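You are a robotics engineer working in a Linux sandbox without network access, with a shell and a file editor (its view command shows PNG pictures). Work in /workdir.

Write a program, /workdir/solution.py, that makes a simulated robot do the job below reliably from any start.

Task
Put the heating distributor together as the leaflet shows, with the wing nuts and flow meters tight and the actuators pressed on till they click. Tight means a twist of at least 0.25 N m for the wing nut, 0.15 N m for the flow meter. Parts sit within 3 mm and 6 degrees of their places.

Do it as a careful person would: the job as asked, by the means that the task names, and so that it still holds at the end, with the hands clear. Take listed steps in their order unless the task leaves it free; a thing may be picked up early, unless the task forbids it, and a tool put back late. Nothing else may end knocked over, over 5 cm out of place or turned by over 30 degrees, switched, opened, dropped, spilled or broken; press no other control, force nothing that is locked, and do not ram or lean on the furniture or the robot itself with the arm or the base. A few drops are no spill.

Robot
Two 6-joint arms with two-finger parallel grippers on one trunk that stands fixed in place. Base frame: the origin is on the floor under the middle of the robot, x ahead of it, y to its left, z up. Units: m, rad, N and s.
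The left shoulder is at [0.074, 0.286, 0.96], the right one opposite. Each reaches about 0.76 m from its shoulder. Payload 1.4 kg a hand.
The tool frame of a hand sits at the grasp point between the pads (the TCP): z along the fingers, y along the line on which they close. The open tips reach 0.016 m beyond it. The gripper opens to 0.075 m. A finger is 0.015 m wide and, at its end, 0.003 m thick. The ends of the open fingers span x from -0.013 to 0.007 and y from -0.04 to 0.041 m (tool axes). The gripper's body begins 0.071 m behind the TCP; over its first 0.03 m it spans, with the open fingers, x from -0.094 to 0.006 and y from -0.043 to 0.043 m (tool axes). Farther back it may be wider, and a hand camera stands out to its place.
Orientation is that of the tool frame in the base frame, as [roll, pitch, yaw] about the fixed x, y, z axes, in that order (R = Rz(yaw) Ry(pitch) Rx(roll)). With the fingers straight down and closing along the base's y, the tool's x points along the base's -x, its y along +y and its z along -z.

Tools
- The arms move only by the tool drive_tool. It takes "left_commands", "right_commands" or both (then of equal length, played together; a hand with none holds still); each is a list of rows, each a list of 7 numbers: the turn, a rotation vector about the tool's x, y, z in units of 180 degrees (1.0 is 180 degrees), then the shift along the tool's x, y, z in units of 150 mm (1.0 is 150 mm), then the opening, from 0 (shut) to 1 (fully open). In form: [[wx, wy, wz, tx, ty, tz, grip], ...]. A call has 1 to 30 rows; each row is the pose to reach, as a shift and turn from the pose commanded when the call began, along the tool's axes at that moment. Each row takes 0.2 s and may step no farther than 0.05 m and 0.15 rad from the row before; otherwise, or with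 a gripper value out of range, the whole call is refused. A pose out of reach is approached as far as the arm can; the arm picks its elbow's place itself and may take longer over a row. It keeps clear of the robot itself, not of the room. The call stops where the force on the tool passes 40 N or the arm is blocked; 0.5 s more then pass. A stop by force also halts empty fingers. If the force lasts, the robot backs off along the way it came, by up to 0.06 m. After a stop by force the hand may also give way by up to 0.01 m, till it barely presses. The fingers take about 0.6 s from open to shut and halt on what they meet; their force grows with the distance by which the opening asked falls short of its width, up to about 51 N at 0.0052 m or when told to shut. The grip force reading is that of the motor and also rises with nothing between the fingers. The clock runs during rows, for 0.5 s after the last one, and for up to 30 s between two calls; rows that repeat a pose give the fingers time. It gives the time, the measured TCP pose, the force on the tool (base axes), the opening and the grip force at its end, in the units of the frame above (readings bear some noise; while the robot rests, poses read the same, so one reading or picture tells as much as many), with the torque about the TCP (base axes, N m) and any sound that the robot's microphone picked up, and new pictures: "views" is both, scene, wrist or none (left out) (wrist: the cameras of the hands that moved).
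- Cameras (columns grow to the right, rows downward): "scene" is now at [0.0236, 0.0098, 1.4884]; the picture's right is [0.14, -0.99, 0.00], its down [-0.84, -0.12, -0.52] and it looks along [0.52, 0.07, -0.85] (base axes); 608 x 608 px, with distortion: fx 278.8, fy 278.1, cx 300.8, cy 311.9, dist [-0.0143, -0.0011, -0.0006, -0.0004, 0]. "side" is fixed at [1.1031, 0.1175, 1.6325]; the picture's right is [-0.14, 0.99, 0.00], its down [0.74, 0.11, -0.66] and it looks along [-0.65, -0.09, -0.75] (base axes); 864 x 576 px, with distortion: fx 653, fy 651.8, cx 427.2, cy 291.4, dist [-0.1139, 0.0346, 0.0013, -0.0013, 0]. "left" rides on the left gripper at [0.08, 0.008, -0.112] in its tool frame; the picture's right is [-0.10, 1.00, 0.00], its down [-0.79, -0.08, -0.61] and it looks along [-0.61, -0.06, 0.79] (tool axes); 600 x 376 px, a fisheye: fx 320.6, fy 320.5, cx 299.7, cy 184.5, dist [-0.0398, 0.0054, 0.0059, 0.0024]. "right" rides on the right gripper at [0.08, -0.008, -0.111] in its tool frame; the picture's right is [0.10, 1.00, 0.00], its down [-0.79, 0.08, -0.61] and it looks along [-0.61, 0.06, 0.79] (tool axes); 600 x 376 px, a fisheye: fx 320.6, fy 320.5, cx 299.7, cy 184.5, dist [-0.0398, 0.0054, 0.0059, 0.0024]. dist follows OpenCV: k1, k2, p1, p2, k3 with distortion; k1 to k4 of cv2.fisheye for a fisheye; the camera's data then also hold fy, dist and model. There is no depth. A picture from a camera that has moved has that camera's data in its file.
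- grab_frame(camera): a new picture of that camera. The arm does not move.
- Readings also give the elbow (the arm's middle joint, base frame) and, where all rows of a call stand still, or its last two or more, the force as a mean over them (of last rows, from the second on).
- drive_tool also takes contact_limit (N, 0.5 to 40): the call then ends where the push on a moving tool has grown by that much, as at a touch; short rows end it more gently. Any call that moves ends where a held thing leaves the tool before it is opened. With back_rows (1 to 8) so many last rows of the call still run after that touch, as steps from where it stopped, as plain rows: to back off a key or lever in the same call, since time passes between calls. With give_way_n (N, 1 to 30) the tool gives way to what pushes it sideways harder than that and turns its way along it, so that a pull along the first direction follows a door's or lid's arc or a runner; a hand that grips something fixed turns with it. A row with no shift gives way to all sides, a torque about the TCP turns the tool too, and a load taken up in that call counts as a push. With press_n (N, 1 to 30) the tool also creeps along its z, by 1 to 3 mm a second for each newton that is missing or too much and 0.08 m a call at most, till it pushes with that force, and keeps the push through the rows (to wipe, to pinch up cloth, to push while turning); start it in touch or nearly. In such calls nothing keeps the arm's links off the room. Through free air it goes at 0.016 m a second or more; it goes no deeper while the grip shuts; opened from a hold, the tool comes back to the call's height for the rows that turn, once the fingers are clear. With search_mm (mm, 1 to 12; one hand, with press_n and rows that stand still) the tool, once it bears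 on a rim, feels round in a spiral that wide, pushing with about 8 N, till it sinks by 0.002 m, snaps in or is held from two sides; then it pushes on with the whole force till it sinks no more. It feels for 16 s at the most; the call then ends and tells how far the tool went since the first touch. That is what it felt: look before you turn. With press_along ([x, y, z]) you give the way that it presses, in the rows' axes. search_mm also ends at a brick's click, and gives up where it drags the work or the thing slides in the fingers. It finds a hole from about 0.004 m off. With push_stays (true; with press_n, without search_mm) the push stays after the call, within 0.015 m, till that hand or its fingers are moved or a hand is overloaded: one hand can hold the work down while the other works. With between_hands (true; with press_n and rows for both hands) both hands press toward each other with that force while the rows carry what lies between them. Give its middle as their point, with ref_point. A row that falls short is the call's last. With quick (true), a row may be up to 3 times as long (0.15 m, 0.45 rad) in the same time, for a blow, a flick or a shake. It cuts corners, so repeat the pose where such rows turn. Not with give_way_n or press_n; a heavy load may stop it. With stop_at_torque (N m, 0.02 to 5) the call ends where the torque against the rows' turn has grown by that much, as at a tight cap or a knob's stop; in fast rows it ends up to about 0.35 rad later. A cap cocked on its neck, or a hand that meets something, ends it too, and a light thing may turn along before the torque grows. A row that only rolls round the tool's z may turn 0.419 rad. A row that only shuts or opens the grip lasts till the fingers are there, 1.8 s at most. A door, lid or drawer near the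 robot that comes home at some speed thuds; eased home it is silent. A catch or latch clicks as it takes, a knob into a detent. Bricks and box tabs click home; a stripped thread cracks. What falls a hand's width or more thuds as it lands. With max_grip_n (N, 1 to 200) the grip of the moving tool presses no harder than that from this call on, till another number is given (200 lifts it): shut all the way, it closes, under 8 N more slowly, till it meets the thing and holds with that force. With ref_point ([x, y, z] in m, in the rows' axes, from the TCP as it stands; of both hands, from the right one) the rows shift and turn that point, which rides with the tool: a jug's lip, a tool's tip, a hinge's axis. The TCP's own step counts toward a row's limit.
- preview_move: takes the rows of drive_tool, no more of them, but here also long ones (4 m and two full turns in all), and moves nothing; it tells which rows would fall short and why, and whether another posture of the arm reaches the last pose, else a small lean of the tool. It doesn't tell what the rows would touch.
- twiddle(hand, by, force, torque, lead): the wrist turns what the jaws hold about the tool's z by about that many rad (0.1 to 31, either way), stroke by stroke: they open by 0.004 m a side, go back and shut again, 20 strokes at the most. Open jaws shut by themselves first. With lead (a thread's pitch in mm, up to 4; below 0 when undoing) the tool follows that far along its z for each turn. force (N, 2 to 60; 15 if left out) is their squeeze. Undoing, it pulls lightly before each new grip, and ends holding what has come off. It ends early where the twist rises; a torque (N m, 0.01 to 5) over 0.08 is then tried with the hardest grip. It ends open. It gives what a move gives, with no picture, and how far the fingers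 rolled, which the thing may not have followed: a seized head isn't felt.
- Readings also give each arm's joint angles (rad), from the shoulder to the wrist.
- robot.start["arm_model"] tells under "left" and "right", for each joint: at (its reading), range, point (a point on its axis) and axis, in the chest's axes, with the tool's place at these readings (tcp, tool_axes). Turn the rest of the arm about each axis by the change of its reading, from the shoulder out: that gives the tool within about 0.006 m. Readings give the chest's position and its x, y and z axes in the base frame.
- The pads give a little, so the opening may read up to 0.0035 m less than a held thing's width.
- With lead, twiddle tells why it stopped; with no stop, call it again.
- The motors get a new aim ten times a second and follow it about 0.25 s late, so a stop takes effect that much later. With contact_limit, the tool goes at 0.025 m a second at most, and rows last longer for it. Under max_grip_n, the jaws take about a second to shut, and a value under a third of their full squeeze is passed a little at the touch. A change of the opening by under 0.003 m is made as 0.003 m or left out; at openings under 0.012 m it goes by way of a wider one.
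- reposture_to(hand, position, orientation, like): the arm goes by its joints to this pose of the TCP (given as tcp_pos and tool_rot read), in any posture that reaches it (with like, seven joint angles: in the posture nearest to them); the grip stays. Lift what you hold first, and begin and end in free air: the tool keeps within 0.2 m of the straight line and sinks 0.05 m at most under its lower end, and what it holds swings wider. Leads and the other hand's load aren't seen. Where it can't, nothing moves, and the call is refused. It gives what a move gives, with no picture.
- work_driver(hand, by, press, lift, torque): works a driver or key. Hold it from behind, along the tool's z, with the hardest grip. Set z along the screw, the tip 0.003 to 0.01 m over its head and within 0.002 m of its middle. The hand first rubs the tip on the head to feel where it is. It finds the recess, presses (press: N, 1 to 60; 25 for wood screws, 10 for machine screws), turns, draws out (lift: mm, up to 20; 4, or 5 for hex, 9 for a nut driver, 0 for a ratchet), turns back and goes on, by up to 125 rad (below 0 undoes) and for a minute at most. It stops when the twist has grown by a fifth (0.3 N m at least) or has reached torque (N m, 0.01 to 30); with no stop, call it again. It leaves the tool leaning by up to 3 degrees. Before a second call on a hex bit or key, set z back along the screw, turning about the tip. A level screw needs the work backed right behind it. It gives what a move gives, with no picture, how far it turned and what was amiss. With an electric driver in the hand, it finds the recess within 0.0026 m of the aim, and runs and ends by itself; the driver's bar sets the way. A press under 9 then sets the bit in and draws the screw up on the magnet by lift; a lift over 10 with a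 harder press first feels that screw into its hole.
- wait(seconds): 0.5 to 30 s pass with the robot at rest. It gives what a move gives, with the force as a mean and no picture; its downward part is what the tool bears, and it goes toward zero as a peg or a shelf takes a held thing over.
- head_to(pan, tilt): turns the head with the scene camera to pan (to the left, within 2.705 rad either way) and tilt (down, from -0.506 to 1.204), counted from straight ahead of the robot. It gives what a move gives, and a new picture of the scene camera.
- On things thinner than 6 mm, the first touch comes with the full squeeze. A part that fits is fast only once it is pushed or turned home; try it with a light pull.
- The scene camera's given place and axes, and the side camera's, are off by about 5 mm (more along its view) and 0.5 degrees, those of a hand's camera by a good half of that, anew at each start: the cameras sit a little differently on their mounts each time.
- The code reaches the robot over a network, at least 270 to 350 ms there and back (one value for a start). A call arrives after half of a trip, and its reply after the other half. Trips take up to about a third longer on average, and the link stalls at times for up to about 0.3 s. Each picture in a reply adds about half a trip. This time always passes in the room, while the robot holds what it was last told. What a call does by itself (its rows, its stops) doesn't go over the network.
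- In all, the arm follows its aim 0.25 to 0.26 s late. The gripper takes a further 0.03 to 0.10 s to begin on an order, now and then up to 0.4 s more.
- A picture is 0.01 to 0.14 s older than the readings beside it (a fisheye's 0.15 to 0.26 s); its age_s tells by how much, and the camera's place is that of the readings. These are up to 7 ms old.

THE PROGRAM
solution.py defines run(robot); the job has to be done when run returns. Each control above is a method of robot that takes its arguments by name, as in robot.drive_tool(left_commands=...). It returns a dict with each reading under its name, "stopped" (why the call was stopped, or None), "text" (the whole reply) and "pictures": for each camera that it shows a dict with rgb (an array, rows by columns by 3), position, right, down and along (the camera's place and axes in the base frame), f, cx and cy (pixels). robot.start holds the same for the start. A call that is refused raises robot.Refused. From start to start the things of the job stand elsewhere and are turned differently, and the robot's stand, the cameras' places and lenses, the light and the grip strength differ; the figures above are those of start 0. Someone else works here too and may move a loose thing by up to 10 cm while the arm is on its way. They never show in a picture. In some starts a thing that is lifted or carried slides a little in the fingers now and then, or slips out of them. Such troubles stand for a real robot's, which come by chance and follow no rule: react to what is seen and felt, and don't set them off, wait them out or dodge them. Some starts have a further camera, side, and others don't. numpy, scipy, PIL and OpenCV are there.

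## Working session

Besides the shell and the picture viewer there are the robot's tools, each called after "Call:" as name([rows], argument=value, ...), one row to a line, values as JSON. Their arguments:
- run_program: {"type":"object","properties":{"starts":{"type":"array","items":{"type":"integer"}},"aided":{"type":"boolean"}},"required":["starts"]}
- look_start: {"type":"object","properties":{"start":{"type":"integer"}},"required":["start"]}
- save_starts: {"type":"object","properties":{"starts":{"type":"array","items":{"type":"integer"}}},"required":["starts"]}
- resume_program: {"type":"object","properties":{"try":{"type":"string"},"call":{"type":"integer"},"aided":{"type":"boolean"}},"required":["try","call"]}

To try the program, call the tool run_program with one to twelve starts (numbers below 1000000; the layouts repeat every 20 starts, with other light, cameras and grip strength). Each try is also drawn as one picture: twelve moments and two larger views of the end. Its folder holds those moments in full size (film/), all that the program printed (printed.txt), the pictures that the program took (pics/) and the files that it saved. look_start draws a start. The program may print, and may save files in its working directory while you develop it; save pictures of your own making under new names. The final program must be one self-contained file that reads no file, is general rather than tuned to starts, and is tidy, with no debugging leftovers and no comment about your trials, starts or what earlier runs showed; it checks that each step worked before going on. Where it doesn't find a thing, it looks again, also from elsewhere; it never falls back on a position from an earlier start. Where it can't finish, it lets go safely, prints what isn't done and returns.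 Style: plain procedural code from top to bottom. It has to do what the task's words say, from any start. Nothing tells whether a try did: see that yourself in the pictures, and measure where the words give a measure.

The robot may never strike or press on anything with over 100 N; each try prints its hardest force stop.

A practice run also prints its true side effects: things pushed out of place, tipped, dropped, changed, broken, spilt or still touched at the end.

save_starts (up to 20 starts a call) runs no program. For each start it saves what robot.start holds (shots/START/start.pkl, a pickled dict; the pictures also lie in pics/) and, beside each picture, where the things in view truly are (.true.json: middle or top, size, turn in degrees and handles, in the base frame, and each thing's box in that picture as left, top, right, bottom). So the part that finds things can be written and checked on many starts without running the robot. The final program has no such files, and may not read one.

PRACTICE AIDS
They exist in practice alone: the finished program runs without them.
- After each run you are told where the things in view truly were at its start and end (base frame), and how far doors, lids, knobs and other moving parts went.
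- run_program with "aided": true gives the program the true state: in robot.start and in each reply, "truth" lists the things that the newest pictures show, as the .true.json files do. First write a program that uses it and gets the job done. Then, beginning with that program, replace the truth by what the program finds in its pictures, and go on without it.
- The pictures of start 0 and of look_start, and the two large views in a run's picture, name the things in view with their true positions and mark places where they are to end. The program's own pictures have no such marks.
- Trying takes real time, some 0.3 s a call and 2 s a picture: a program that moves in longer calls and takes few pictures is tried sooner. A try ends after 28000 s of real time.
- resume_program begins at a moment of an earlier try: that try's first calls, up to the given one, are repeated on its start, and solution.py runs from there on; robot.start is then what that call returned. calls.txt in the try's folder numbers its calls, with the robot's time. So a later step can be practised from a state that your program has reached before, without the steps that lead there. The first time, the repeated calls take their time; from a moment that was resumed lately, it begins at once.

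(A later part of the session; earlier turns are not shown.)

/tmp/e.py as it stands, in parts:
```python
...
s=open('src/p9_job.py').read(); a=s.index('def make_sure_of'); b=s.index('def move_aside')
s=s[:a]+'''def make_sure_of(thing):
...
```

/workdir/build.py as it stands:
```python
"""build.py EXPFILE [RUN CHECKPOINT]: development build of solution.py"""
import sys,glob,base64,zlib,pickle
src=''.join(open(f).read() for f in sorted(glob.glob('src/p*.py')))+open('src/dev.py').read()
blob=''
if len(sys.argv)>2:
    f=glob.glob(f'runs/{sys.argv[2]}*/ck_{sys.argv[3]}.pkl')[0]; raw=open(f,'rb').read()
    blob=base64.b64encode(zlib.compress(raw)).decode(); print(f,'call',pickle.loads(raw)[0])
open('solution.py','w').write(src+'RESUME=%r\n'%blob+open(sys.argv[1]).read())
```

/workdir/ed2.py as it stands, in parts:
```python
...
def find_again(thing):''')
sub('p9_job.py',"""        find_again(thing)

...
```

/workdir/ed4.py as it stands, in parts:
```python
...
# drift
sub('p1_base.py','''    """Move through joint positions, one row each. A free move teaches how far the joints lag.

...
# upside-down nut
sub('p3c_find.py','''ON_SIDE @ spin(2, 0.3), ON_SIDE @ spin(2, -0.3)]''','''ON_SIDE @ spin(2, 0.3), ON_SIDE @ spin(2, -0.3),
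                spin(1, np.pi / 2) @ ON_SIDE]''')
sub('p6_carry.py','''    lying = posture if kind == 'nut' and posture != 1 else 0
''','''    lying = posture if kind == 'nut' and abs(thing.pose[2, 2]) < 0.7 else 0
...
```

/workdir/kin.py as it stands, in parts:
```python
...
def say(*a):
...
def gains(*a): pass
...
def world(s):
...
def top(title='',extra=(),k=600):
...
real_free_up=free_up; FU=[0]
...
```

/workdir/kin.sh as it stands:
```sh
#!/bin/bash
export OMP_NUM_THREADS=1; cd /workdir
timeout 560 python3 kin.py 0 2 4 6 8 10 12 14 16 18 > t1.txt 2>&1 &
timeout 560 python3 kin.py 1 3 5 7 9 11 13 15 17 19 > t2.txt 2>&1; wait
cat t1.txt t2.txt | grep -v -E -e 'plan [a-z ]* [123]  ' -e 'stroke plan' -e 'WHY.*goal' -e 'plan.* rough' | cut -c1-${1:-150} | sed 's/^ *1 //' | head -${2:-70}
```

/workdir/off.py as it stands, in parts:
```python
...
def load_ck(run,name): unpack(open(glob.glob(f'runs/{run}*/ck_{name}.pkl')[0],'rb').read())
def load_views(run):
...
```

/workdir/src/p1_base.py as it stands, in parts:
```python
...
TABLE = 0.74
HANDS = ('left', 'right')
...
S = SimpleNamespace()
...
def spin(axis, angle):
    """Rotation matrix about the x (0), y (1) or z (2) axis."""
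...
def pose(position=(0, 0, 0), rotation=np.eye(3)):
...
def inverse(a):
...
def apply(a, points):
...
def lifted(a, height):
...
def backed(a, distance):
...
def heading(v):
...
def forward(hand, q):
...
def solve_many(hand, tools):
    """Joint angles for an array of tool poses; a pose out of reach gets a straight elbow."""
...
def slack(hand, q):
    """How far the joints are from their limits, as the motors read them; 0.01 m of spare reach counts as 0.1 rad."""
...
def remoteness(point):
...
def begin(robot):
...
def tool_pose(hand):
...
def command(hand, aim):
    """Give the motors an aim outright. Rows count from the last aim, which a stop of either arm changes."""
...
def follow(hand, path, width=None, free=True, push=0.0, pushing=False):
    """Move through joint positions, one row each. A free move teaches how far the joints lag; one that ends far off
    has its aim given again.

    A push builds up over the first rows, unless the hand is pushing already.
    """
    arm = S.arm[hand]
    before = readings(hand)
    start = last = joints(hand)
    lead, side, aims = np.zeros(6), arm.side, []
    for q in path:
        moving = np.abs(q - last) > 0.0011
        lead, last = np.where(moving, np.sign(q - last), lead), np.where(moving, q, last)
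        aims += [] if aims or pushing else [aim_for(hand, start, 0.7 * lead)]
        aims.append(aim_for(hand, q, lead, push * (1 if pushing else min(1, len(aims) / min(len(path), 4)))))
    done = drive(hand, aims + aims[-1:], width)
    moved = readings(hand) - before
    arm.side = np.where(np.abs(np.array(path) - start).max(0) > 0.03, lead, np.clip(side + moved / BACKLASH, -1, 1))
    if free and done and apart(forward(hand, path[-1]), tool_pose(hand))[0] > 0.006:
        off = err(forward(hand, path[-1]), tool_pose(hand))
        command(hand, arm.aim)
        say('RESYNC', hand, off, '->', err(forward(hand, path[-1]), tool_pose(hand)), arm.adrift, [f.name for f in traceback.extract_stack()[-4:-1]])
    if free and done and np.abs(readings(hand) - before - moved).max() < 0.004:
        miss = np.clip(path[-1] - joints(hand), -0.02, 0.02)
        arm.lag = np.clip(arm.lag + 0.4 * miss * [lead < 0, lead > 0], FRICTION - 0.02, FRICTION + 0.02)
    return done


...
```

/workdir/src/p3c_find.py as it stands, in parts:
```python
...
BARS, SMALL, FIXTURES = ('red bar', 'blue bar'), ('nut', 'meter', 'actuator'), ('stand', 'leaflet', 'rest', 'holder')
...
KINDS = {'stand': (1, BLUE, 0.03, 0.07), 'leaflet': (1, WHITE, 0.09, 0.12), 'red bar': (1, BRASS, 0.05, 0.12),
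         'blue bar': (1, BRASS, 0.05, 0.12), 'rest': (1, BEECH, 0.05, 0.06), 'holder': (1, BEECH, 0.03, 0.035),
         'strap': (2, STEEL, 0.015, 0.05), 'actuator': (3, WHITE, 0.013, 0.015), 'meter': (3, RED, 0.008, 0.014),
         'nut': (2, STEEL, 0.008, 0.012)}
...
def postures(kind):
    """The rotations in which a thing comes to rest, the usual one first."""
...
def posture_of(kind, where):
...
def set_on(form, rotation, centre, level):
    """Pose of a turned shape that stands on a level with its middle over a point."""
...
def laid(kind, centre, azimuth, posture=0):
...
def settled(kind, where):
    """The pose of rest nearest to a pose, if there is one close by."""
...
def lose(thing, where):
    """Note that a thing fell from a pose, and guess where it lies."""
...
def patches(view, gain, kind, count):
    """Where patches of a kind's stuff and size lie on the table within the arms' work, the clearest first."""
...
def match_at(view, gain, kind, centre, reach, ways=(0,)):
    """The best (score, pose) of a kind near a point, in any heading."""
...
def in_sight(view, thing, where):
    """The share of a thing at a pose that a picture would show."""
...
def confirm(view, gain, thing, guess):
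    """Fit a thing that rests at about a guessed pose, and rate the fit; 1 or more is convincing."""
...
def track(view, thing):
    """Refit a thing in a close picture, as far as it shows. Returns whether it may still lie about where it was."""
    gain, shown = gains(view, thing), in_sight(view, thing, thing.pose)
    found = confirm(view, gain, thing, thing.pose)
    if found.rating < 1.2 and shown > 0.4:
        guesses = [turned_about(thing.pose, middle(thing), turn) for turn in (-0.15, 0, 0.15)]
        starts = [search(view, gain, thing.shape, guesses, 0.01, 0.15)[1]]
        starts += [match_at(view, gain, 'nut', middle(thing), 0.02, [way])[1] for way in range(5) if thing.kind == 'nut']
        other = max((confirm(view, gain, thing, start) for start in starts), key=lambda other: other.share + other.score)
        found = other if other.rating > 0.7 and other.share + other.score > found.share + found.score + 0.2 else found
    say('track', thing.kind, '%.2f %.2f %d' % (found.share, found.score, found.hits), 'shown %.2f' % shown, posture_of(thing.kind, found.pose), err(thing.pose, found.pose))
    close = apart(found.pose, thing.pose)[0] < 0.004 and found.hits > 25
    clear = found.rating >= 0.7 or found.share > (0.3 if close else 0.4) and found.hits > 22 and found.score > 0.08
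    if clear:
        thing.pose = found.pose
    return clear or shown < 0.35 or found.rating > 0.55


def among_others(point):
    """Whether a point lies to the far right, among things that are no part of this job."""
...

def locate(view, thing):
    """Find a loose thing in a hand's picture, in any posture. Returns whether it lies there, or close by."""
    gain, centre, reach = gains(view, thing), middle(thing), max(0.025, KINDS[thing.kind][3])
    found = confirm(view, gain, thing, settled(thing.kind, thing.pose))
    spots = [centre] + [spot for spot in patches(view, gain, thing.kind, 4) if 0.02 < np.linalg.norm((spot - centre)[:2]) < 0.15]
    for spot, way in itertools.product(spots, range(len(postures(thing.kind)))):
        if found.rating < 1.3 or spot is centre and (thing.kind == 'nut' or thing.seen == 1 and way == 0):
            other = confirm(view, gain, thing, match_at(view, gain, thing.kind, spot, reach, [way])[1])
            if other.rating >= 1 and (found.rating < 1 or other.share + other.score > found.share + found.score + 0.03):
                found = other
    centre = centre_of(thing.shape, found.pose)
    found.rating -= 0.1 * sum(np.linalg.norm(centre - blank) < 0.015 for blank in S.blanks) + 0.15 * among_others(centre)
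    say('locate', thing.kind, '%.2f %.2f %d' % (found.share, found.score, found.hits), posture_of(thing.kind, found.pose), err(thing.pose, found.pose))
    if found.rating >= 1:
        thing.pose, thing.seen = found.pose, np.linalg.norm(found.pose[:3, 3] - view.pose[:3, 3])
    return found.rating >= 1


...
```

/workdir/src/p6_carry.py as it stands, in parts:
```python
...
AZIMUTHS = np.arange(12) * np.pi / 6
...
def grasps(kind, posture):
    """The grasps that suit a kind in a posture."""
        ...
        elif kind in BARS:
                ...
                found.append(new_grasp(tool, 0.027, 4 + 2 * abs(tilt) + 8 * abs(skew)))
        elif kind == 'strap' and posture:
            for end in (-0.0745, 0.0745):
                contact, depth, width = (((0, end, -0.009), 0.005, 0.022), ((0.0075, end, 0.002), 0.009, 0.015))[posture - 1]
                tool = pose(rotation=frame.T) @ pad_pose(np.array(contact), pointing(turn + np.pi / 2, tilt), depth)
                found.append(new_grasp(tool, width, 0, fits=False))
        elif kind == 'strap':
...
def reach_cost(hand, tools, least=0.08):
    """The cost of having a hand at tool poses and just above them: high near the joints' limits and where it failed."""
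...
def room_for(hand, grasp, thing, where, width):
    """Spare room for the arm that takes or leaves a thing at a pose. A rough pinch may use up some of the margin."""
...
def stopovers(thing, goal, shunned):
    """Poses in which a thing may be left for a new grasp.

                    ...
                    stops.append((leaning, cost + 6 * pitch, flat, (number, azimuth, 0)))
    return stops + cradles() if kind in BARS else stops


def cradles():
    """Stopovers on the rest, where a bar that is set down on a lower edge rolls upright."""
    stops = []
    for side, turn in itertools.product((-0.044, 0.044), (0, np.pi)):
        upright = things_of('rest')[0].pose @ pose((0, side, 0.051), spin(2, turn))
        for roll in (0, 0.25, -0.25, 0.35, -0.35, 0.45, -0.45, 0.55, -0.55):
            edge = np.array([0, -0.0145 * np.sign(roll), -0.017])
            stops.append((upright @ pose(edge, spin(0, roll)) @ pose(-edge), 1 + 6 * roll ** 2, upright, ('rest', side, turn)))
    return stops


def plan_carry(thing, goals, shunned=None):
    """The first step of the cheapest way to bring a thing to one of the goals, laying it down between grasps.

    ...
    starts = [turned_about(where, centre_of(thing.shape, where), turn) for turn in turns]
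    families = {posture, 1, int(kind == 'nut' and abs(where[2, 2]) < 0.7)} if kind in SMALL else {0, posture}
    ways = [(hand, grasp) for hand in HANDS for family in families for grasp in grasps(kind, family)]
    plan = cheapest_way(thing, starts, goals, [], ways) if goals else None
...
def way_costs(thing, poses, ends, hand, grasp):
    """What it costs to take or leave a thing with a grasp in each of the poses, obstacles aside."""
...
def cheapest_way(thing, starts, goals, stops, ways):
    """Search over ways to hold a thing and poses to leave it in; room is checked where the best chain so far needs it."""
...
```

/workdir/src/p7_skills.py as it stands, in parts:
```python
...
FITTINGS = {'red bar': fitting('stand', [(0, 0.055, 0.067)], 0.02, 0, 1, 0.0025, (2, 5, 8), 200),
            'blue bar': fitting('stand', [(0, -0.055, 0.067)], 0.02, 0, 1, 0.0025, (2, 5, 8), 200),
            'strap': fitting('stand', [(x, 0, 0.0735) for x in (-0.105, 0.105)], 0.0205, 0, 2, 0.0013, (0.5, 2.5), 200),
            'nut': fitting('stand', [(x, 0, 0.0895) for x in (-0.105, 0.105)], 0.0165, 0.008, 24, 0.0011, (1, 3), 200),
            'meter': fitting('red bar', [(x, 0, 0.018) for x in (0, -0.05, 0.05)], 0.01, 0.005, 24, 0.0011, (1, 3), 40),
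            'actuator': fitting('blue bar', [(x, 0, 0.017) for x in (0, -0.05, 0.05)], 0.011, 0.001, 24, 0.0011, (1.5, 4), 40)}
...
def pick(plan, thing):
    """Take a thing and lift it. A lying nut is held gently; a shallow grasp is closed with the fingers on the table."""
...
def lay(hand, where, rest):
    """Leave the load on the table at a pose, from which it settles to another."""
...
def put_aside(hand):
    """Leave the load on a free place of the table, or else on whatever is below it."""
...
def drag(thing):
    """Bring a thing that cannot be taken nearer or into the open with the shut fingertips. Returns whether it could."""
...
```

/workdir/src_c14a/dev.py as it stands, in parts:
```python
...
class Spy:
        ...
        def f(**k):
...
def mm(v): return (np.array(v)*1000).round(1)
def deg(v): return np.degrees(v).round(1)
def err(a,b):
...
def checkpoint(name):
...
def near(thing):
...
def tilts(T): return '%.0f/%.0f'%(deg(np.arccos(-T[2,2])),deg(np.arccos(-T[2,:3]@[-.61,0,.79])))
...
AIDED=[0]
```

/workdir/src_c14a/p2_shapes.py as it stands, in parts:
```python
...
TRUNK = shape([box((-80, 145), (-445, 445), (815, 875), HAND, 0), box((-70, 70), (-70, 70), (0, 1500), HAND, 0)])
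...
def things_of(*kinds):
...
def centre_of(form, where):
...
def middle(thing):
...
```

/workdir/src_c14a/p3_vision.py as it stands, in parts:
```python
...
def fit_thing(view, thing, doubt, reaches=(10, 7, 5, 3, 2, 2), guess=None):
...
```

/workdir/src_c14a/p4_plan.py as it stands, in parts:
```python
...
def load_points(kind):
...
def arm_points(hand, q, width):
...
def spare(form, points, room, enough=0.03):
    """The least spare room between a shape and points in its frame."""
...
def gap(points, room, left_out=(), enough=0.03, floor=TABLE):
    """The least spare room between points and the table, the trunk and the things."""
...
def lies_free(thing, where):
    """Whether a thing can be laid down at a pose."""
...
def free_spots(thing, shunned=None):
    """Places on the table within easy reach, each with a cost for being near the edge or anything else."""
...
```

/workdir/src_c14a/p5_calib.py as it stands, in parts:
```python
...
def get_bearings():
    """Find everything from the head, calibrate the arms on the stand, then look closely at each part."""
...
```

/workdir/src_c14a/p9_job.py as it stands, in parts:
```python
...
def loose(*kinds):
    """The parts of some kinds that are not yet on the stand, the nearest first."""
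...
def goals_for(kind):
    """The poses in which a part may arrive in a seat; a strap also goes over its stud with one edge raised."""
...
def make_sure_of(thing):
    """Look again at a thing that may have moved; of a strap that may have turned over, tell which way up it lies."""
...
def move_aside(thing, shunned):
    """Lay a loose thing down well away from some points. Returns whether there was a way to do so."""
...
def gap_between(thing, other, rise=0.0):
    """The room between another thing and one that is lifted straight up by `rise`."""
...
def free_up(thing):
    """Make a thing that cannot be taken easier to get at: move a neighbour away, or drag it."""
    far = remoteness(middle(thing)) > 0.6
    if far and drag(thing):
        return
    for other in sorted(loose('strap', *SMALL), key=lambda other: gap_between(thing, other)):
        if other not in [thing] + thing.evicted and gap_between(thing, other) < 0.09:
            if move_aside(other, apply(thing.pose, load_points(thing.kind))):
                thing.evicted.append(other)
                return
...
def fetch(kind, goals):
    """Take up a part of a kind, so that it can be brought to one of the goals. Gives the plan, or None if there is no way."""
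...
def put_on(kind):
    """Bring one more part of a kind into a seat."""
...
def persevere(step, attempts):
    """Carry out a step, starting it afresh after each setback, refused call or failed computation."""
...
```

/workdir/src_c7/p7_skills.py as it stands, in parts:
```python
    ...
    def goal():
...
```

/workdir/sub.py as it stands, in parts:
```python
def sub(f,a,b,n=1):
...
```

```bash
cd /workdir && cat > ed5.py <<'EOF'
exec(open('sub.py').read())
# follow: keep the dev line strippable
sub('p1_base.py',"""        off = err(forward(hand, path[-1]), tool_pose(hand))
        command(hand, arm.aim)
        say('RESYNC', hand, off, '->', err(""","""        say('OFF', hand, err(forward(hand, path[-1]), tool_pose(hand)))
        command(hand, arm.aim)
        say('RESYNC', hand, '->', err(""")
sub('p3c_find.py',"""def locate(view, thing):
    \"\"\"Find a loose thing in a hand's picture, in any posture. Returns whether it lies there, or close by.\"\"\"
    gain, centre, reach = gains(view, thing), middle(thing), max(0.025, KINDS[thing.kind][3])
    found = confirm(view, gain, thing, settled(thing.kind, thing.pose))
    spots = [centre] + [spot for spot in patches(view, gain, thing.kind, 4) if 0.02 < np.linalg.norm((spot - centre)[:2]) < 0.15]
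    for spot, way in itertools.product(spots, range(len(postures(thing.kind)))):
        if found.rating < 1.3 or spot is centre and (thing.kind == 'nut' or thing.seen == 1 and way == 0):
            other = confirm(view, gain, thing, match_at(view, gain, thing.kind, spot, reach, [way])[1])
            if other.rating >= 1 and (found.rating < 1 or other.share + other.score > found.share + found.score + 0.03):
                found = other
    centre = centre_of(thing.shape, found.pose)
    found.rating -= 0.1 * sum(np.linalg.norm(centre - blank) < 0.015 for blank in S.blanks) + 0.15 * among_others(centre)
""","""def overlap(thing, where):
    \"\"\"How deep a thing at a pose would reach into the other parts that were seen closely.\"\"\"
    points = apply(where, load_points(thing.kind))
    return -min((spare(other.shape, apply(inverse(other.pose), points), np.zeros(len(points)))
                 for other in things_of('strap', *BARS, *SMALL) if other is not thing and other.seen < 1), default=0)


def weigh(view, gain, thing, guess):
    \"\"\"Confirm a guess at a loose thing, rated down where it is unlikely. A bar that fell may lie rolled, propped on anything.\"\"\"
    if thing.kind in BARS and thing.tumbled:
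        guess = fit_thing(view, thing, (0.015, 0.015, 0.015, 0.3, 0.12, 0.12), (24, 20, 16, 12, 8, 5), guess).pose
    found = confirm(view, gain, thing, guess)
    centre = centre_of(thing.shape, found.pose)
    found.rating -= 0.1 * sum(np.linalg.norm(centre - blank) < 0.015 for blank in S.blanks) + 0.15 * among_others(centre)
    found.rating -= 0.5 * (thing.kind not in BARS and overlap(thing, found.pose) > 0.004)
    return found


def locate(view, thing):
    \"\"\"Find a loose thing in a hand's picture, in any posture. Returns whether it lies there, or close by.\"\"\"
    gain, centre, reach = gains(view, thing), middle(thing), max(0.025, KINDS[thing.kind][3])
    found = weigh(view, gain, thing, settled(thing.kind, thing.pose))
    spots = [centre] + [spot for spot in patches(view, gain, thing.kind, 4) if 0.02 < np.linalg.norm((spot - centre)[:2]) < 0.15]
    thorough = thing.kind == 'nut' or thing.kind in BARS and thing.tumbled
    for spot, way in itertools.product(spots, range(len(postures(thing.kind)))):
        if found.rating < 1.3 or spot is centre and (thorough or thing.seen == 1 and way == 0):
            other = weigh(view, gain, thing, match_at(view, gain, thing.kind, spot, reach, [way])[1])
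            if other.rating >= 1 and (found.rating < 1 or other.share + other.score > found.share + found.score + 0.03):
                found = other
""")
sub('p3c_find.py',"for way in range(5) if thing.kind == 'nut']","for way in range(6) if thing.kind == 'nut']")
EOF
python3 ed5.py && grep -n "def add_thing" -A8 src/*.py | cut -c1-200; sed -n '90,140p' kin.py | cut -c1-220
```

```text
src/p2_shapes.py:152:def add_thing(kind, where):
src/p2_shapes.py-153-    thing = Thing()
src/p2_shapes.py-154-    thing.kind, thing.pose, thing.shape, thing.evicted = kind, where, SHAPES[kind], []
src/p2_shapes.py-155-    S.things.append(thing)
src/p2_shapes.py-156-    return thing
src/p2_shapes.py-157-
src/p2_shapes.py-158-
src/p2_shapes.py-159-def things_of(*kinds):
src/p2_shapes.py-160-    return [thing for thing in S.things if thing.kind in kinds]
        cv2.fillConvexPoly(im,(p*8).astype(np.int32),c.tolist(),cv2.LINE_AA,3)
    for h in HANDS:
        for r in(.5,.7): cv2.circle(im,tuple(px(BASE[h]).astype(int)),int(r*k),(0,200,200))
    return label(im,title)
class Quit(Exception): pass
def blockers(h,g,th,P,w):
    tool=P@g.tool; out={}
    for stage in (tool,backed(tool,.02),backed(tool,.04),lifted(tool,.018),lifted(tool,.035)):
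        q=solve_many(h,stage); pts,room=arm_points(h,q,min(.075,w))
        d={'joint':slack(h,q)-.03,'table':(pts[:,2]-room).min()-TABLE+.002,'trunk':spare(TRUNK,pts,room+.012)}
        for t in S.things:
            if t is not th: d[t.kind]=min(d.get(t.kind,1),spare(t.shape,apply(inverse(t.pose),pts),room))
        for k,v in d.items(): out[k]=min(out.get(k,1),v)
    k=min(out,key=out.get); return out[k],k
def why(th,goals):
    where=settled(th.kind,th.pose); po=posture_of(th.kind,where)
    for name,P,fam in(('start',[where],[po if th.kind in SMALL else 0]),('goal',goals,[0,1] if th.kind in SMALL else [0])):
        R=[(*blockers(h,g,th,p,g.width+(.011 if name=='start' else .008)),h,tilts(p@g.tool),g.width) for h in HANDS for f in fam for g in grasps(th.kind,f) for p in P[::3] if (g.fits or name=='start') and np.isfinite(rea
        R.sort(reverse=True); c=middle(th) if name=='start' else P[0][:3,3]
        print('   WHY',th.kind,name,c[:2].round(2),'r%.2f'%min(radius(h,c) for h in HANDS),len(R),sum(r[0]>=0 for r in R),[('%.1f'%(1000*r[0]),*r[1:]) for r in R[:2]])
real_free_up=free_up; FU=[0]
def free_up(t):
    FU[0]+=1
    if FU[0]==1: why(t,goals_for(t.kind))
    if FU[0]>3: raise Quit()
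    real_free_up(t)
real_fit_one=fit_one
def fit_one(k):
    FU[0]=0
    if k=='nut' and('f1' in sys.argv or 'f2' in sys.argv): raise Quit()
    real_fit_one(k)
def get_bearings(): pass
if __name__=='__main__':
    V[0]='v' in sys.argv
    for s in [int(a) for a in sys.argv[1:] if a.isdigit()]:
        world(s); FL=[int(a[1]) for a in sys.argv if a in('f1','f2')]
        for t in things_of('strap')*len(FL): t.pose=laid('strap',middle(t),heading(t.pose[:3,0]),FL[0])
        if 1: print('layout',s,{k:len(things_of(k)) for k in KINDS if len(things_of(k))!=KINDS[k][0]})
        b=begin; begin=lambda r:None
        try: job(S.robot)
        except Quit: print('  QUIT'); cv2.imwrite(f'v/k{s}.png',top(s))
        except Exception: print('EXC',traceback.extract_tb(sys.exc_info()[2])[-2:],sys.exc_info()[1])
        begin=b; print('  end',CALLS[0],'calls %.0f s'%(time.process_time()-T0[0]),flush=True)
```

```bash
cd /workdir && cat > t1.py <<'EOF'
exec(open("off.py").read())
import time
def say(*a): pass
for run,calls,P,yaw,tl in (('055_start613',(104,106,109,111,113,116),[.563,.399,.782],-34,106),('055_start639',(178,180,182,188,190,193,195,197),[.454,.235,.766],44,118)):
    load_ck(run,'cal')
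    for v in load_views(run):
        if v.call in calls:
            for t,(k,T) in zip(S.things,v.things): t.pose=T
            bar=things_of('red bar')[0]; lose(bar,pose(np.array(P)+[.03,-.03,0],spin(2,1.0))); t0=time.time()
            ok=locate(v,bar); f=bar
            print(run[-3:],v.call,v.camera,'%.0fs'%(time.time()-t0),ok,'%s %.0f %.0f'%(mm(centre_of(bar.shape,f.pose)-P).round(),deg(heading(f.pose[:3,0]))-yaw,deg(np.arccos(f.pose[2,2]))-tl),round(in_sight(v,bar,bar.pose),2),flush=True)
EOF
OMP_NUM_THREADS=1 timeout 500 python3 t1.py 2>&1 | cut -c1-150 | head -30
```

```text
613 104 left 2s True [ 28. -17.  -5.] 180 -0 0.75
613 106 left 3s True [ 29. -20.  -5.] 180 0 0.64
613 109 left 2s True [ 2.  0. -0.] 0 -1 0.76
613 111 left 2s True [ 28. -18.  -6.] 180 0 0.73
613 113 left 2s True [ 29. -20.  -4.] 180 0 0.67
613 116 left 2s True [ 2.  1. -1.] 0 -0 0.73
639 178 left 2s True [1. 2. 0.] 1 -0 0.84
639 180 left 2s True [0. 2. 0.] 1 0 0.72
639 182 left 3s True [-0.  3.  1.] 1 -0 0.87
639 188 left 3s True [-1.  3.  1.] 1 -2 0.9
639 190 left 2s True [1. 1. 2.] 1 -0 0.76
639 193 left 3s True [2. 3. 2.] 1 0 0.69
639 195 left 3s False [ 21. -44.  11.] 13 -118 0.98
639 197 left 2s True [1. 1. 2.] 1 -0 0.6
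```

```bash
cd /workdir && cat > t2.py <<'EOF'
exec(open("off.py").read())
import time
def say(*a): pass
for run,call,P in (('055_start613',116,[.563,.399,.782]),('055_start639',197,[.454,.235,.766])):
    load_ck(run,'cal')
    v=[v for v in load_views(run) if v.call==call][0]
    for t,(k,T) in zip(S.things,v.things): t.pose=T
    bar=things_of('red bar')[0]; lose(bar,pose(np.array(P)+[.03,-.03,0],spin(2,{116:-.5,197:.7}[call])))
    print(locate(v,bar),posture_of(bar.kind,bar.pose),deg(np.arccos(bar.pose[2,2])))
    for h in HANDS: S.arm[h].failures=[]
    t0=time.time(); p=plan_carry(bar,goals_for('red bar'))
    print('%.0fs'%(time.time()-t0),p and (p.hand,p.steps,p.cost,tilts(bar.pose@p.grasp.tool),tilts(p.goal@p.grasp.tool),p.goal[:3,3],deg(np.arccos(p.goal[2,2]))))
    po=posture_of(bar.kind,bar.pose)
    print([(h,tilts(bar.pose@g.tool),round(float(reach_cost(h,bar.pose@g.tool)),1),round(1000*room_for(h,g,bar,bar.pose,g.width+.011))) for h in HANDS for g in grasps(bar.kind,po) if np.isfinite(reach_cost(h,bar.pose@g.tool))])
EOF
cat > ed6.py <<'EOF'
exec(open('sub.py').read())
sub('p6_carry.py',"""            if kind == 'strap' and posture:
                unchanged = laid(kind, spot, azimuth, posture)
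                stops.append((unchanged, cost, unchanged, (number, azimuth, 1)))
                for pitch in (0.7, 0.85, 1.0, 1.15):
""","""            if kind not in SMALL and posture:
                unchanged = laid(kind, spot, azimuth, posture)
                stops.append((unchanged, cost, unchanged, (number, azimuth, 1)))
                for roll in (0.09, -0.09, 0.15, -0.15) if kind in BARS else ():
                    edge = np.array([0, -0.009 * np.sign(roll), -0.042])
                    stops.append((flat @ pose(edge, spin(0, roll)) @ pose(-edge), cost + 3 + 100 * roll ** 2, flat, (number, azimuth, 0)))
                for pitch in (0.7, 0.85, 1.0, 1.15) if kind == 'strap' else ():
""")
sub('p6_carry.py',"""    for side, turn in itertools.product((-0.044, 0.044), (0, np.pi)):
        upright = things_of('rest')[0].pose @ pose((0, side, 0.051), spin(2, turn))
""","""    for along, side, turn in itertools.product((0, -0.012, 0.012), (-0.044, 0.044), (0, np.pi)):
        upright = things_of('rest')[0].pose @ pose((along, side, 0.051), spin(2, turn))
""")
sub('p6_carry.py',"""pose(-edge), 1 + 6 * roll ** 2, upright, ('rest', side, turn)))""","""pose(-edge), 1 + 6 * roll ** 2 + 80 * abs(along), upright, (along, side, turn)))""")
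EOF
OMP_NUM_THREADS=1 timeout 500 python3 t2.py 2>&1 | cut -c1-450 | head -30; python3 ed6.py; OMP_NUM_THREADS=1 timeout 500 python3 t2.py 2>&1 | cut -c1-150 | head -30; grep -n "'rest'" src/p2_shapes.py | cut -c1-250; grep -n "def rest_shape" -A12 src/p2_shapes.py
```

```text
True 2 105.7
1s None
[('left', '31/66', 0.7, 8), ('left', '36/71', 0.2, 8), ('left', '40/76', 0.0, 8)]
True 2 117.9
1s None
[('left', '29/39', 0.0, -3), ('left', '28/46', 0.0, 8), ('left', '28/50', 0.0, 8), ('left', '30/54', 0.0, 8), ('left', '32/58', 0.0, 8), ('left', '34/62', 0.0, 8), ('left', '37/67', 0.0, 8), ('left', '41/71', 0.0, 8), ('left', '44/75', 0.0, 8), ('left', '48/80', 0.0, 8), ('left', '52/84', 0.0, 8)]
True 2 105.7
3s None
[('left', '31/66', 0.7, 8), ('left', '36/71', 0.2, 8), ('left', '40/76', 0.0, 8)]
True 2 117.9
2s ('left', 2, np.float64(26.070762215182185), '37/67', '62/76', array([0.5595, 0.3787, 0.7961]), np.float64(31.5))
[('left', '29/39', 0.0, -3), ('left', '28/46', 0.0, 8), ('left', '28/50', 0.0, 8), ('left', '30/54', 0.0, 8), ('left', '32/58', 0.0, 8), ('left', '34/
142:          'rest': rest_shape(),
67:def rest_shape():
68-    """The wooden cradles in which the bars wait, at y = -44 and 44."""
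69-    solids = [box((-115, 115), (-72, 72), (0, 4), BEECH, 5)]
70-    for side in (-1, 1):
71-        across = (side * 95, side * 115)
72-        solids += [box(across, (-70, 70), (4, 34), BEECH, 5)] + [box(across, (y - 3, y + 3), (34, 40), BEECH) for y in (-67, -21, 21, 67)]
73-    return shape(solids)
74-
75-
76-def bar_shape(colour):
77-    """Origin in the middle of the tube, bosses up, valve end at -x."""
78-    section = [(y * a, z * b) for y, z in ((16.9, 12), (15.5, 15.5), (12, 16.9)) for a in (-1, 1) for b in (-1, 1)]
79-    solids = [solid([(x, y, z) for x in (-119, 119) for y, z in section], STEEL, 6),
```

```bash
cd /workdir && cat > t3.py <<'EOF'
exec(open("off.py").read())
import time,collections
def say(*a): pass
def blockers(h,g,th,P,w):
    tool=P@g.tool; out={}
    for stage in (tool,backed(tool,.02),backed(tool,.04),lifted(tool,.018),lifted(tool,.035)):
        q=solve_many(h,stage); pts,room=arm_points(h,q,min(.075,w))
        d={'joint':slack(h,q)-.03,'table':(pts[:,2]-room).min()-TABLE+.002,'trunk':spare(TRUNK,pts,room+.012)}
        for t in S.things:
            if t is not th: d[t.kind]=min(d.get(t.kind,1),spare(t.shape,apply(inverse(t.pose),pts),room))
        for k,v in d.items(): out[k]=min(out.get(k,1),v)
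    k=min(out,key=out.get); return out[k],k
run,call,P='055_start613',116,[.563,.399,.782]
load_ck(run,'cal')
v=[v for v in load_views(run) if v.call==call][0]
for t,(k,T) in zip(S.things,v.things): t.pose=T
bar=things_of('red bar')[0]; lose(bar,pose(np.array(P)+[.03,-.03,0],spin(2,-.5))); locate(v,bar)
for h in HANDS: S.arm[h].failures=[]
stops=stopovers(bar,goals_for('red bar')[0][:3,3],None); poses=np.array([s[0] for s in stops]); print(len(stops))
tilt=deg(np.arccos(poses[:,2,2].clip(-1,1))).round()
free=np.array([lies_free(bar,p) for p in poses]); print('free',collections.Counter(tilt[free]))
for g in grasps(bar.kind,2):
    if np.isfinite(reach_cost('left',bar.pose@g.tool)):
        c=way_costs(bar,poses,slice(0,0),'left',g); ok=np.isfinite(c)
        above=(poses[:,2,:3]@g.corners.T).min(1)+poses[:,2,3]-TABLE
        print(tilts(bar.pose@g.tool),'finite',collections.Counter(tilt[ok]),'and free',collections.Counter(tilt[ok&free]),{t:mm(above[tilt==t].max()) for t in (5,9)})
        print('   ',collections.Counter((tilt[k],)+(lambda b:(b[1],b[0]>=0))(blockers('left',g,bar,poses[k],g.width+.026)) for k in np.nonzero(ok&free)[0]))
exec(open('kin.py').read().split('COL=')[1].join(['COL=','']).split('class Quit')[0]); cv2.imwrite('v/a.png',top('613'))
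EOF
OMP_NUM_THREADS=1 timeout 500 python3 t3.py 2>&1 | sed 's/np.float64//g; s/np.True_/T/g; s/np.False_/F/g' | cut -c1-450 | head -30
```

```text
4284
free Counter({(5.0): 122, (9.0): 121, (0.0): 65, (14.0): 12, (20.0): 12, (26.0): 12, (32.0): 12, (90.0): 1})
31/66 finite Counter({(90.0): 315, (14.0): 6, (20.0): 6, (26.0): 6, (32.0): 6}) and free Counter({(14.0): 3, (20.0): 3, (26.0): 3, (32.0): 3, (90.0): 1}) {5: (-13.1), 9: (-9.4)}
    Counter({((14.0), 'stand', F): 3, ((20.0), 'stand', F): 3, ((26.0), 'stand', F): 3, ((32.0), 'stand', F): 3, ((90.0), 'table', T): 1})
36/71 finite Counter({(90.0): 309, (14.0): 6, (20.0): 6, (26.0): 6, (32.0): 6}) and free Counter({(14.0): 3, (20.0): 3, (26.0): 3, (32.0): 3, (90.0): 1}) {5: (-13.4), 9: (-10.0)}
    Counter({((14.0), 'stand', F): 3, ((20.0), 'stand', F): 3, ((26.0), 'stand', F): 3, ((32.0), 'stand', F): 3, ((90.0), 'table', T): 1})
40/76 finite Counter({(90.0): 297, (14.0): 6, (20.0): 6, (26.0): 6, (32.0): 6}) and free Counter({(14.0): 3, (20.0): 3, (26.0): 3, (32.0): 3, (90.0): 1}) {5: (-13.8), 9: (-10.6)}
    Counter({((20.0), 'stand', F): 3, ((26.0), 'stand', F): 3, ((32.0), 'stand', F): 3, ((14.0), 'stand', F): 2, ((90.0), 'table', T): 1, ((14.0), 'joint', F): 1})
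```

View /workdir/v/a.png

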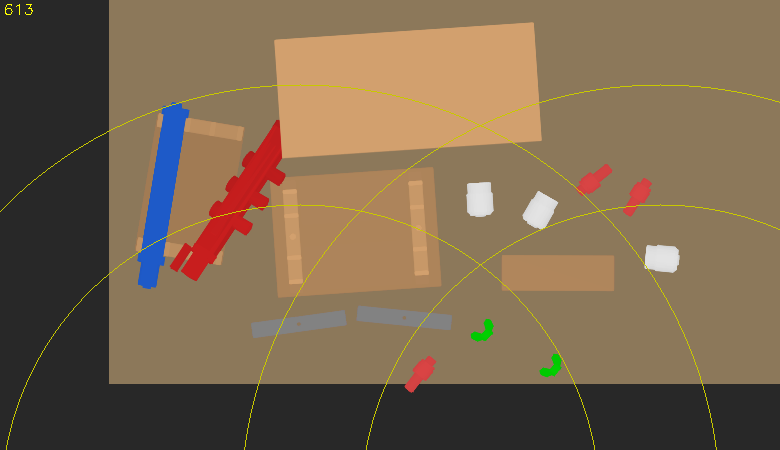

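```bash
cd /workdir && cat > ed6.py <<'EOF'
exec(open('sub.py').read())
sub('p6_carry.py',"""                for roll in (0.09, -0.09, 0.15, -0.15) if kind in BARS else ():
                    edge = np.array([0, -0.009 * np.sign(roll), -0.042])
                    stops.append((flat @ pose(edge, spin(0, roll)) @ pose(-edge), cost + 3 + 100 * roll ** 2, flat, (number, azimuth, 0)))
""","")
sub('p6_carry.py',"""        for roll in (0, 0.25, -0.25, 0.35, -0.35, 0.45, -0.45, 0.55, -0.55):
            edge = np.array([0, -0.0145 * np.sign(roll), -0.017])
            stops.append((upright @ pose(edge, spin(0, roll)) @ pose(-edge), 1 + 6 * roll ** 2 + 80 * abs(along), upright, (along, side, turn)))
""","""        for roll in (0, 0.25, -0.25, 0.35, -0.35, 0.45, -0.45, 0.55, -0.55, 0.62, -0.62, 0.69, -0.69):
            edge, cost = np.array([0, -0.0145 * np.sign(roll), -0.017]), 1 + 6 * roll ** 2 + 80 * abs(along) + 30 * max(0, abs(roll) - 0.55)
            stops.append((upright @ pose(edge, spin(0, roll)) @ pose(-edge), cost, upright, (along, side, turn)))
        for way in (1, 2) if not along else ():
            lying = upright @ pose(rotation=postures('red bar')[way])
            stops.append((lying, 1, lying, (along, side, turn, way)))
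""")
sub('p6_carry.py',"""    families = {posture, 1, int(kind == 'nut' and abs(where[2, 2]) < 0.7)} if kind in SMALL else {0, posture}
""","""    families = {posture, 1, int(kind == 'nut' and abs(where[2, 2]) < 0.7)} if kind in SMALL else {0, posture}
""")
EOF
python3 ed6.py; OMP_NUM_THREADS=1 timeout 500 python3 t2.py 2>&1 | cut -c1-150 | head -30;  OMP_NUM_THREADS=1 timeout 500 python3 t3.py 2>&1 | sed 's/np.float64//g; s/np.True_/T/g; s/np.False_/F/g' | cut -c1-450 | head -30; grep -h "tilt\|red bar" runs/055_start613/log.txt | head -5 | cut -c1-200
```

```text
True 2 105.7
2s ('left', 2, np.float64(23.626838684324643), '36/71', '61/82', array([0.5925, 0.4529, 0.7963]), np.float64(39.5))
[('left', '31/66', 0.7, 8), ('left', '36/71', 0.2, 8), ('left', '40/76', 0.0, 8)]
True 2 117.9
1s ('left', 2, np.float64(24.70340877585113), '52/84', '66/86', array([0.5715, 0.3803, 0.7963]), np.float64(35.5))
[('left', '29/39', 0.0, -3), ('left', '28/46', 0.0, 8), ('left', '28/50', 0.0, 8), ('left', '30/54', 0.0, 8), ('left', '32/58', 0.0, 8), ('left', '34/
1556
free Counter({(0.0): 65, (14.0): 12, (20.0): 12, (26.0): 12, (32.0): 12, (36.0): 12, (40.0): 12, (90.0): 5})
Traceback (most recent call last):
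  File "/workdir/t3.py", line 26, in <module>
    print(tilts(bar.pose@g.tool),'finite',collections.Counter(tilt[ok]),'and free',collections.Counter(tilt[ok&free]),{t:mm(above[tilt==t].max()) for t in (5,9)})
                                                                                                                            ~~~~~~~~~~~~~~~~~~^^
ValueError: zero-size array to reduction operation maximum which has no identity
[57 t182] locate red bar 0.66 0.56 190 0 [-8.4 -2.2  9.9] mm [0.2 0.1 0.2] deg
[79 t241] plan red bar left 1  0.034 [-12.   0.   7.]  20/58 -> 20/58 [0.5683 0.2117 0.807 ] 5.2
[81 t249] track red bar 0.83 0.36 210 shown 0.75 0 [-0.2 -0.4  0.6] mm [ 0.9  0.1 -0.2] deg
[83 t252] track red bar 0.86 0.33 198 shown 0.73 0 [ 0.1 -0.3  0.3] mm [ 0.6 -0.  -0.2] deg
[89 t265] SETBACK the red bar slipped from the fingers 
```

```bash
cd /workdir && cat > ed6.py <<'EOF'
exec(open('sub.py').read())
sub('p6_carry.py',"""        for way in (1, 2) if not along else ():
            lying = upright @ pose(rotation=postures('red bar')[way])
            stops.append((lying, 1, lying, (along, side, turn, way)))
""","""        if posture and not along:
            lying = upright @ pose(rotation=postures('red bar')[posture])
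            stops.append((lying, 1, lying, (along, side, turn, posture)))
""")
sub('p6_carry.py',"def cradles():","def cradles(posture):")
sub('p6_carry.py',"stops + cradles() if","stops + cradles(posture) if")
EOF
python3 ed6.py
cat > t_side.py <<'EOF'
import sys
src=open('kin.py').read().split("if __name__=='__main__':")[0]; exec(src)
def say(*a): pass
rng=np.random.default_rng(int(sys.argv[1]))
for s in range(int(sys.argv[1]),20,2):
    out=[]
    for kind in BARS:
        world(s); st=things_of('stand')[0].pose
        if kind=='blue bar':
            r=things_of('red bar')[0]; r.place=pose(FITTINGS['red bar'].seats[0]); r.pose=st@r.place
        bar=things_of(kind)[0]; a=bar.pose.copy(); b=st@pose(FITTINGS[kind].seats[0]); n=0
        for _ in range(300):
            f=rng.random(); c=a[:3,3]*(1-f)+b[:3,3]*f+rng.normal(0,.03,3); ha,hb=heading(a[:3,0]),heading(b[:3,0])
            P=laid(kind,c,ha+f*((hb-ha+np.pi)%(2*np.pi)-np.pi)+rng.normal(0,.2),rng.integers(1,3))
            for up in np.arange(0,.08,.004):
                if gap(apply(lifted(P,up),load_points(kind)),0,[bar],floor=0)>0: break
            if up>.05: continue
            bar.pose=lifted(P,up); p=plan_carry(bar,goals_for(kind)); n+=1
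            g=sum(np.isfinite(reach_cost(h,bar.pose@g.tool)) and room_for(h,g,bar,bar.pose,g.width+.011)>=0 for h in HANDS for g in grasps(kind,posture_of(kind,P)))
            out.append('%s%s'%(kind[0],p.steps if p else 'X' if g else 'G'))
            if n==3: break
    print(s,*out,flush=True)
EOF
export OMP_NUM_THREADS=1; timeout 400 python3 t_side.py 0 > t1.txt 2>&1 & timeout 400 python3 t_side.py 1 > t2.txt 2>&1; wait; cat t1.txt t2.txt | cut -c1-150 | head -40
```

```text
0 rG rX r2 b2 b2 b2
2 rX r2 r2 b2 b3 b3
4 r2 r2 r2 b2 b2 b2
6 r2 r4 r2 b2 b2 b2
8 rG r2 rX b2 b2 b2
10 r2 r2 r2 b2 b2 b2
12 r3 r4 r3 b2 b2 b2
14 r2 r2 r2 b2 b2 b2
16 rX r3 r3 bG bG b3
18 rX rG rG bG bG b3
1 r2 r3 rX b2 bG b2
3 r4 r2 r4 b2 b2 b2
5 rG r4 r4 b2 b3 bG
7 rG r2 rX b2 b2 b2
9 rX rX r2 bG b2 b2
11 rX r2 rX b3 b3 bG
13 rX rX rG b3 bX bX
15 r2 r2 r2 b2 b2 b2
17 rX rX rX b2 b2 b2
19 r2 rX r2 b3 b3 b3
```

```bash
cd /workdir && python3 - <<'EOF'
s=open('t_side.py').read()
s=s.replace("""            if n==3: break""","""            if not p:
                real=S.things; S.things=[t for t in real if t is bar or t.place is not None or t.kind not in BARS]; out[-1]+='+' if plan_carry(bar,goals_for(kind)) else '-'
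                o=[t for t in real if t not in S.things]; S.things=real
                if o: out[-1]+='a' if plan_carry(o[0],[],apply(things_of('rest')[0].pose,load_points('rest'))) else '.'
                S.things=[t for t in real if t is bar or t.place is not None or t.kind in FIXTURES]; out[-1]+='+' if plan_carry(bar,goals_for(kind)) else '-'; S.things=real
                out[-1]+='(%.2f %.0f)'%(remoteness(middle(bar)),1000*up)
            if n==3: break""")
open('t_side.py','w').write(s)
EOF
export OMP_NUM_THREADS=1; timeout 500 python3 t_side.py 0 > t1.txt 2>&1 & timeout 500 python3 t_side.py 1 > t2.txt 2>&1; wait; cat t1.txt t2.txt | cut -c1-150 | head -40
```

```text
0 rG-a-(0.54 48) rX+a+(0.36 36) r2 b2 b2 b2
2 rX+a+(0.51 36) r2 r2 b2 b3 b3
4 r2 r2 r2 b2 b2 b2
6 r2 r4 r2 b2 b2 b2
8 rG-a-(0.61 48) r2 rX+a+(0.55 28) b2 b2 b2
10 r2 r2 r2 b2 b2 b2
12 r3 r4 r3 b2 b2 b2
14 r2 r2 r2 b2 b2 b2
16 rX+a+(0.47 36) r3 r3 bG--(0.63 48) bG--(0.66 44) b3
18 rX-a+(0.58 20) rG-a-(0.58 48) rG-a-(0.59 48) bG--(0.54 48) bG--(0.70 20) b3
1 r2 r3 rX+a+(0.40 28) b2 bG--(0.55 40) b2
3 r4 r2 r4 b2 b2 b2
5 rG-a-(0.44 48) r4 r4 b2 b3 bG--(0.58 32)
7 rG-a-(0.54 48) r2 rX+a+(0.45 44) b2 b2 b2
9 rX+a+(0.42 28) rX+a+(0.48 20) r2 bG--(0.42 20) b2 b2
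11 rX+a+(0.51 36) r2 rX+a+(0.46 16) b3 b3 bG--(0.57 48)
13 rX+a+(0.48 48) rX-a+(0.50 48) rG-a-(0.52 48) b3 bX-+(0.61 24) bX-+(0.52 32)
15 r2 r2 r2 b2 b2 b2
17 rX+a+(0.46 0) rX+a+(0.43 0) rX+a+(0.46 0) b2 b2 b2
19 r2 rX+a+(0.49 36) r2 b3 b3 b3
```

```bash
cd /workdir && cat > ed6.py <<'EOF'
exec(open('sub.py').read())
sub('p9_job.py',"""    \"\"\"Make a thing that cannot be taken easier to get at: move a neighbour away, or drag it.\"\"\"
    far = remoteness(middle(thing)) > 0.6
    if far and drag(thing):
        return
    for other in sorted(loose('strap', *SMALL), key=lambda other: gap_between(thing, other)):
        if other not in [thing] + thing.evicted and gap_between(thing, other) < 0.09:
            if move_aside(other, apply(thing.pose, load_points(thing.kind))):
""","""    \"\"\"Make a thing that cannot be taken easier to get at: move a neighbour away, or drag it. A bar may need the rest clear.\"\"\"
    def distance(other):
        return min(gap_between(one, other) for one in crowded)

    far, crowded = remoteness(middle(thing)) > 0.6, [thing] + things_of('rest') * (thing.kind in BARS)
    if far and drag(thing):
        return
    for other in sorted(loose('strap', *SMALL, *BARS * (thing.kind in BARS)), key=distance):
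        if other not in [thing] + thing.evicted and distance(other) < 0.09:
            if move_aside(other, np.vstack([apply(one.pose, load_points(one.kind)) for one in crowded])):
""")
sub('p6_carry.py',"stops + cradles(posture) if kind in BARS else stops","stops + cradles(posture) if kind in BARS and shunned is None else stops")
EOF
python3 ed6.py
cat > t_side2.py <<'EOF'
import sys
src=open('kin.py').read().split("if __name__=='__main__':")[0]; exec(src)
def say(*a):
    if a[0] in('plan','aside'): LOG.append(a[0][0]+':'+a[1].split()[0]+(str(a[3]) if a[0]=='plan' else ''))
def free_up(t): real_free_up(t)
rng=np.random.default_rng(int(sys.argv[1]))
for s in (list(range(20))[int(sys.argv[1])::2]):
    for rep in range(2):
        kind='red bar'; world(s); st=things_of('stand')[0].pose; LOG=[]
        bar=things_of(kind)[0]; a=bar.pose.copy(); b=st@pose(FITTINGS[kind].seats[0]); n=0
        for _ in range(300):
            f=rng.random(); c=a[:3,3]*(1-f)+b[:3,3]*f+rng.normal(0,.03,3); ha,hb=heading(a[:3,0]),heading(b[:3,0])
            P=laid(kind,c,ha+f*((hb-ha+np.pi)%(2*np.pi)-np.pi)+rng.normal(0,.2),rng.integers(1,3))
            for up in np.arange(0,.08,.004):
                if gap(apply(lifted(P,up),load_points(kind)),0,[bar],floor=0)>0: break
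            if up<.045: break
        bar.pose=lifted(P,up)
        if plan_carry(bar,goals_for(kind)): continue
        try: put_on(kind); put_on('blue bar'); LOG.append('OK')
        except Setback as e: LOG.append(str(e))
        print(s,*LOG,flush=True)
EOF
export OMP_NUM_THREADS=1; timeout 500 python3 t_side2.py 0 > t1.txt 2>&1 & timeout 500 python3 t_side2.py 1 > t2.txt 2>&1; wait; cat t1.txt t2.txt | cut -c1-150 | head -40
```

```text
0 a:blue p:red2 p:red1 p:blue1 OK
2 a:blue p:red3 p:red2 p:red1 p:blue2 p:blue1 OK
6 a:blue a:meter there is no way to take the red bar
8 a:blue p:red2 p:red1 p:blue2 p:blue1 OK
14 a:blue there is no way to take the red bar
16 a:blue a:strap a:strap a:meter there is no way to take the red bar
18 a:blue there is no way to take the red bar
1 a:blue p:red2 p:red1 p:blue2 p:blue1 OK
7 a:blue p:red2 p:red1 p:blue1 OK
9 a:strap there is no way to take the red bar
9 a:strap there is no way to take the red bar
11 a:blue p:red2 p:red1 p:blue1 OK
11 a:blue p:red2 p:red1 p:blue1 OK
13 a:blue a:strap there is no way to take the red bar
13 a:blue there is no way to take the red bar
17 a:blue p:red2 p:red1 p:blue1 OK
```

```bash
cd /workdir && cat > exp_x.py <<'EOF'
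def main(robot):
    global cradles
    AIDED[0]=1
    begin(robot); get_bearings(); checkpoint('cal')
    def upside():
        nut=loose('nut')[0]; make_sure_of(nut); where=settled('nut',nut.pose); stops=[]
        for n,(spot,cost) in enumerate(free_spots(nut)):
            for az in AZIMUTHS:
                up=laid('nut',spot,az,5)
                for pitch in (0,.15,-.15):
                    stops.append((set_on(nut.shape,up[:3,:3]@spin(0,pitch),spot,TABLE),cost+3*abs(pitch),up,(n,az,5)))
        plan=cheapest_way(nut,[where],[],stops,[(h,g) for h in HANDS for g in grasps('nut',posture_of('nut',where))])
        say('UPSIDE',plan and plan.cost)
        pick(plan,nut); lay(plan.hand,plan.goal,plan.rest); lose(nut,nut.pose); make_sure_of(nut); say('UPSIDE seen',posture_of('nut',nut.pose),near(nut))
    def right():
        plan=fetch('nut',goals_for('nut')); say('FETCHED',plan and plan.steps,near(S.arm[plan.hand].load)); put_aside(plan.hand)
    real=cradles
    cradles=lambda p:[c for c in real(p) if c[0][2,2]<np.cos(.65)]
    def blue():
        plan=fetch('blue bar',goals_for('blue bar')); say('FETCHED',plan and plan.steps,near(S.arm[plan.hand].load)); put_aside(plan.hand)
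    for step in (blue,upside,right):
        try: persevere(step,3)
        except Setback as e: say('GAVE UP',e)
EOF
python3 build.py exp_x.py
(./kin.sh > kin.txt 2>&1 &)
```

```text
(no output)
```

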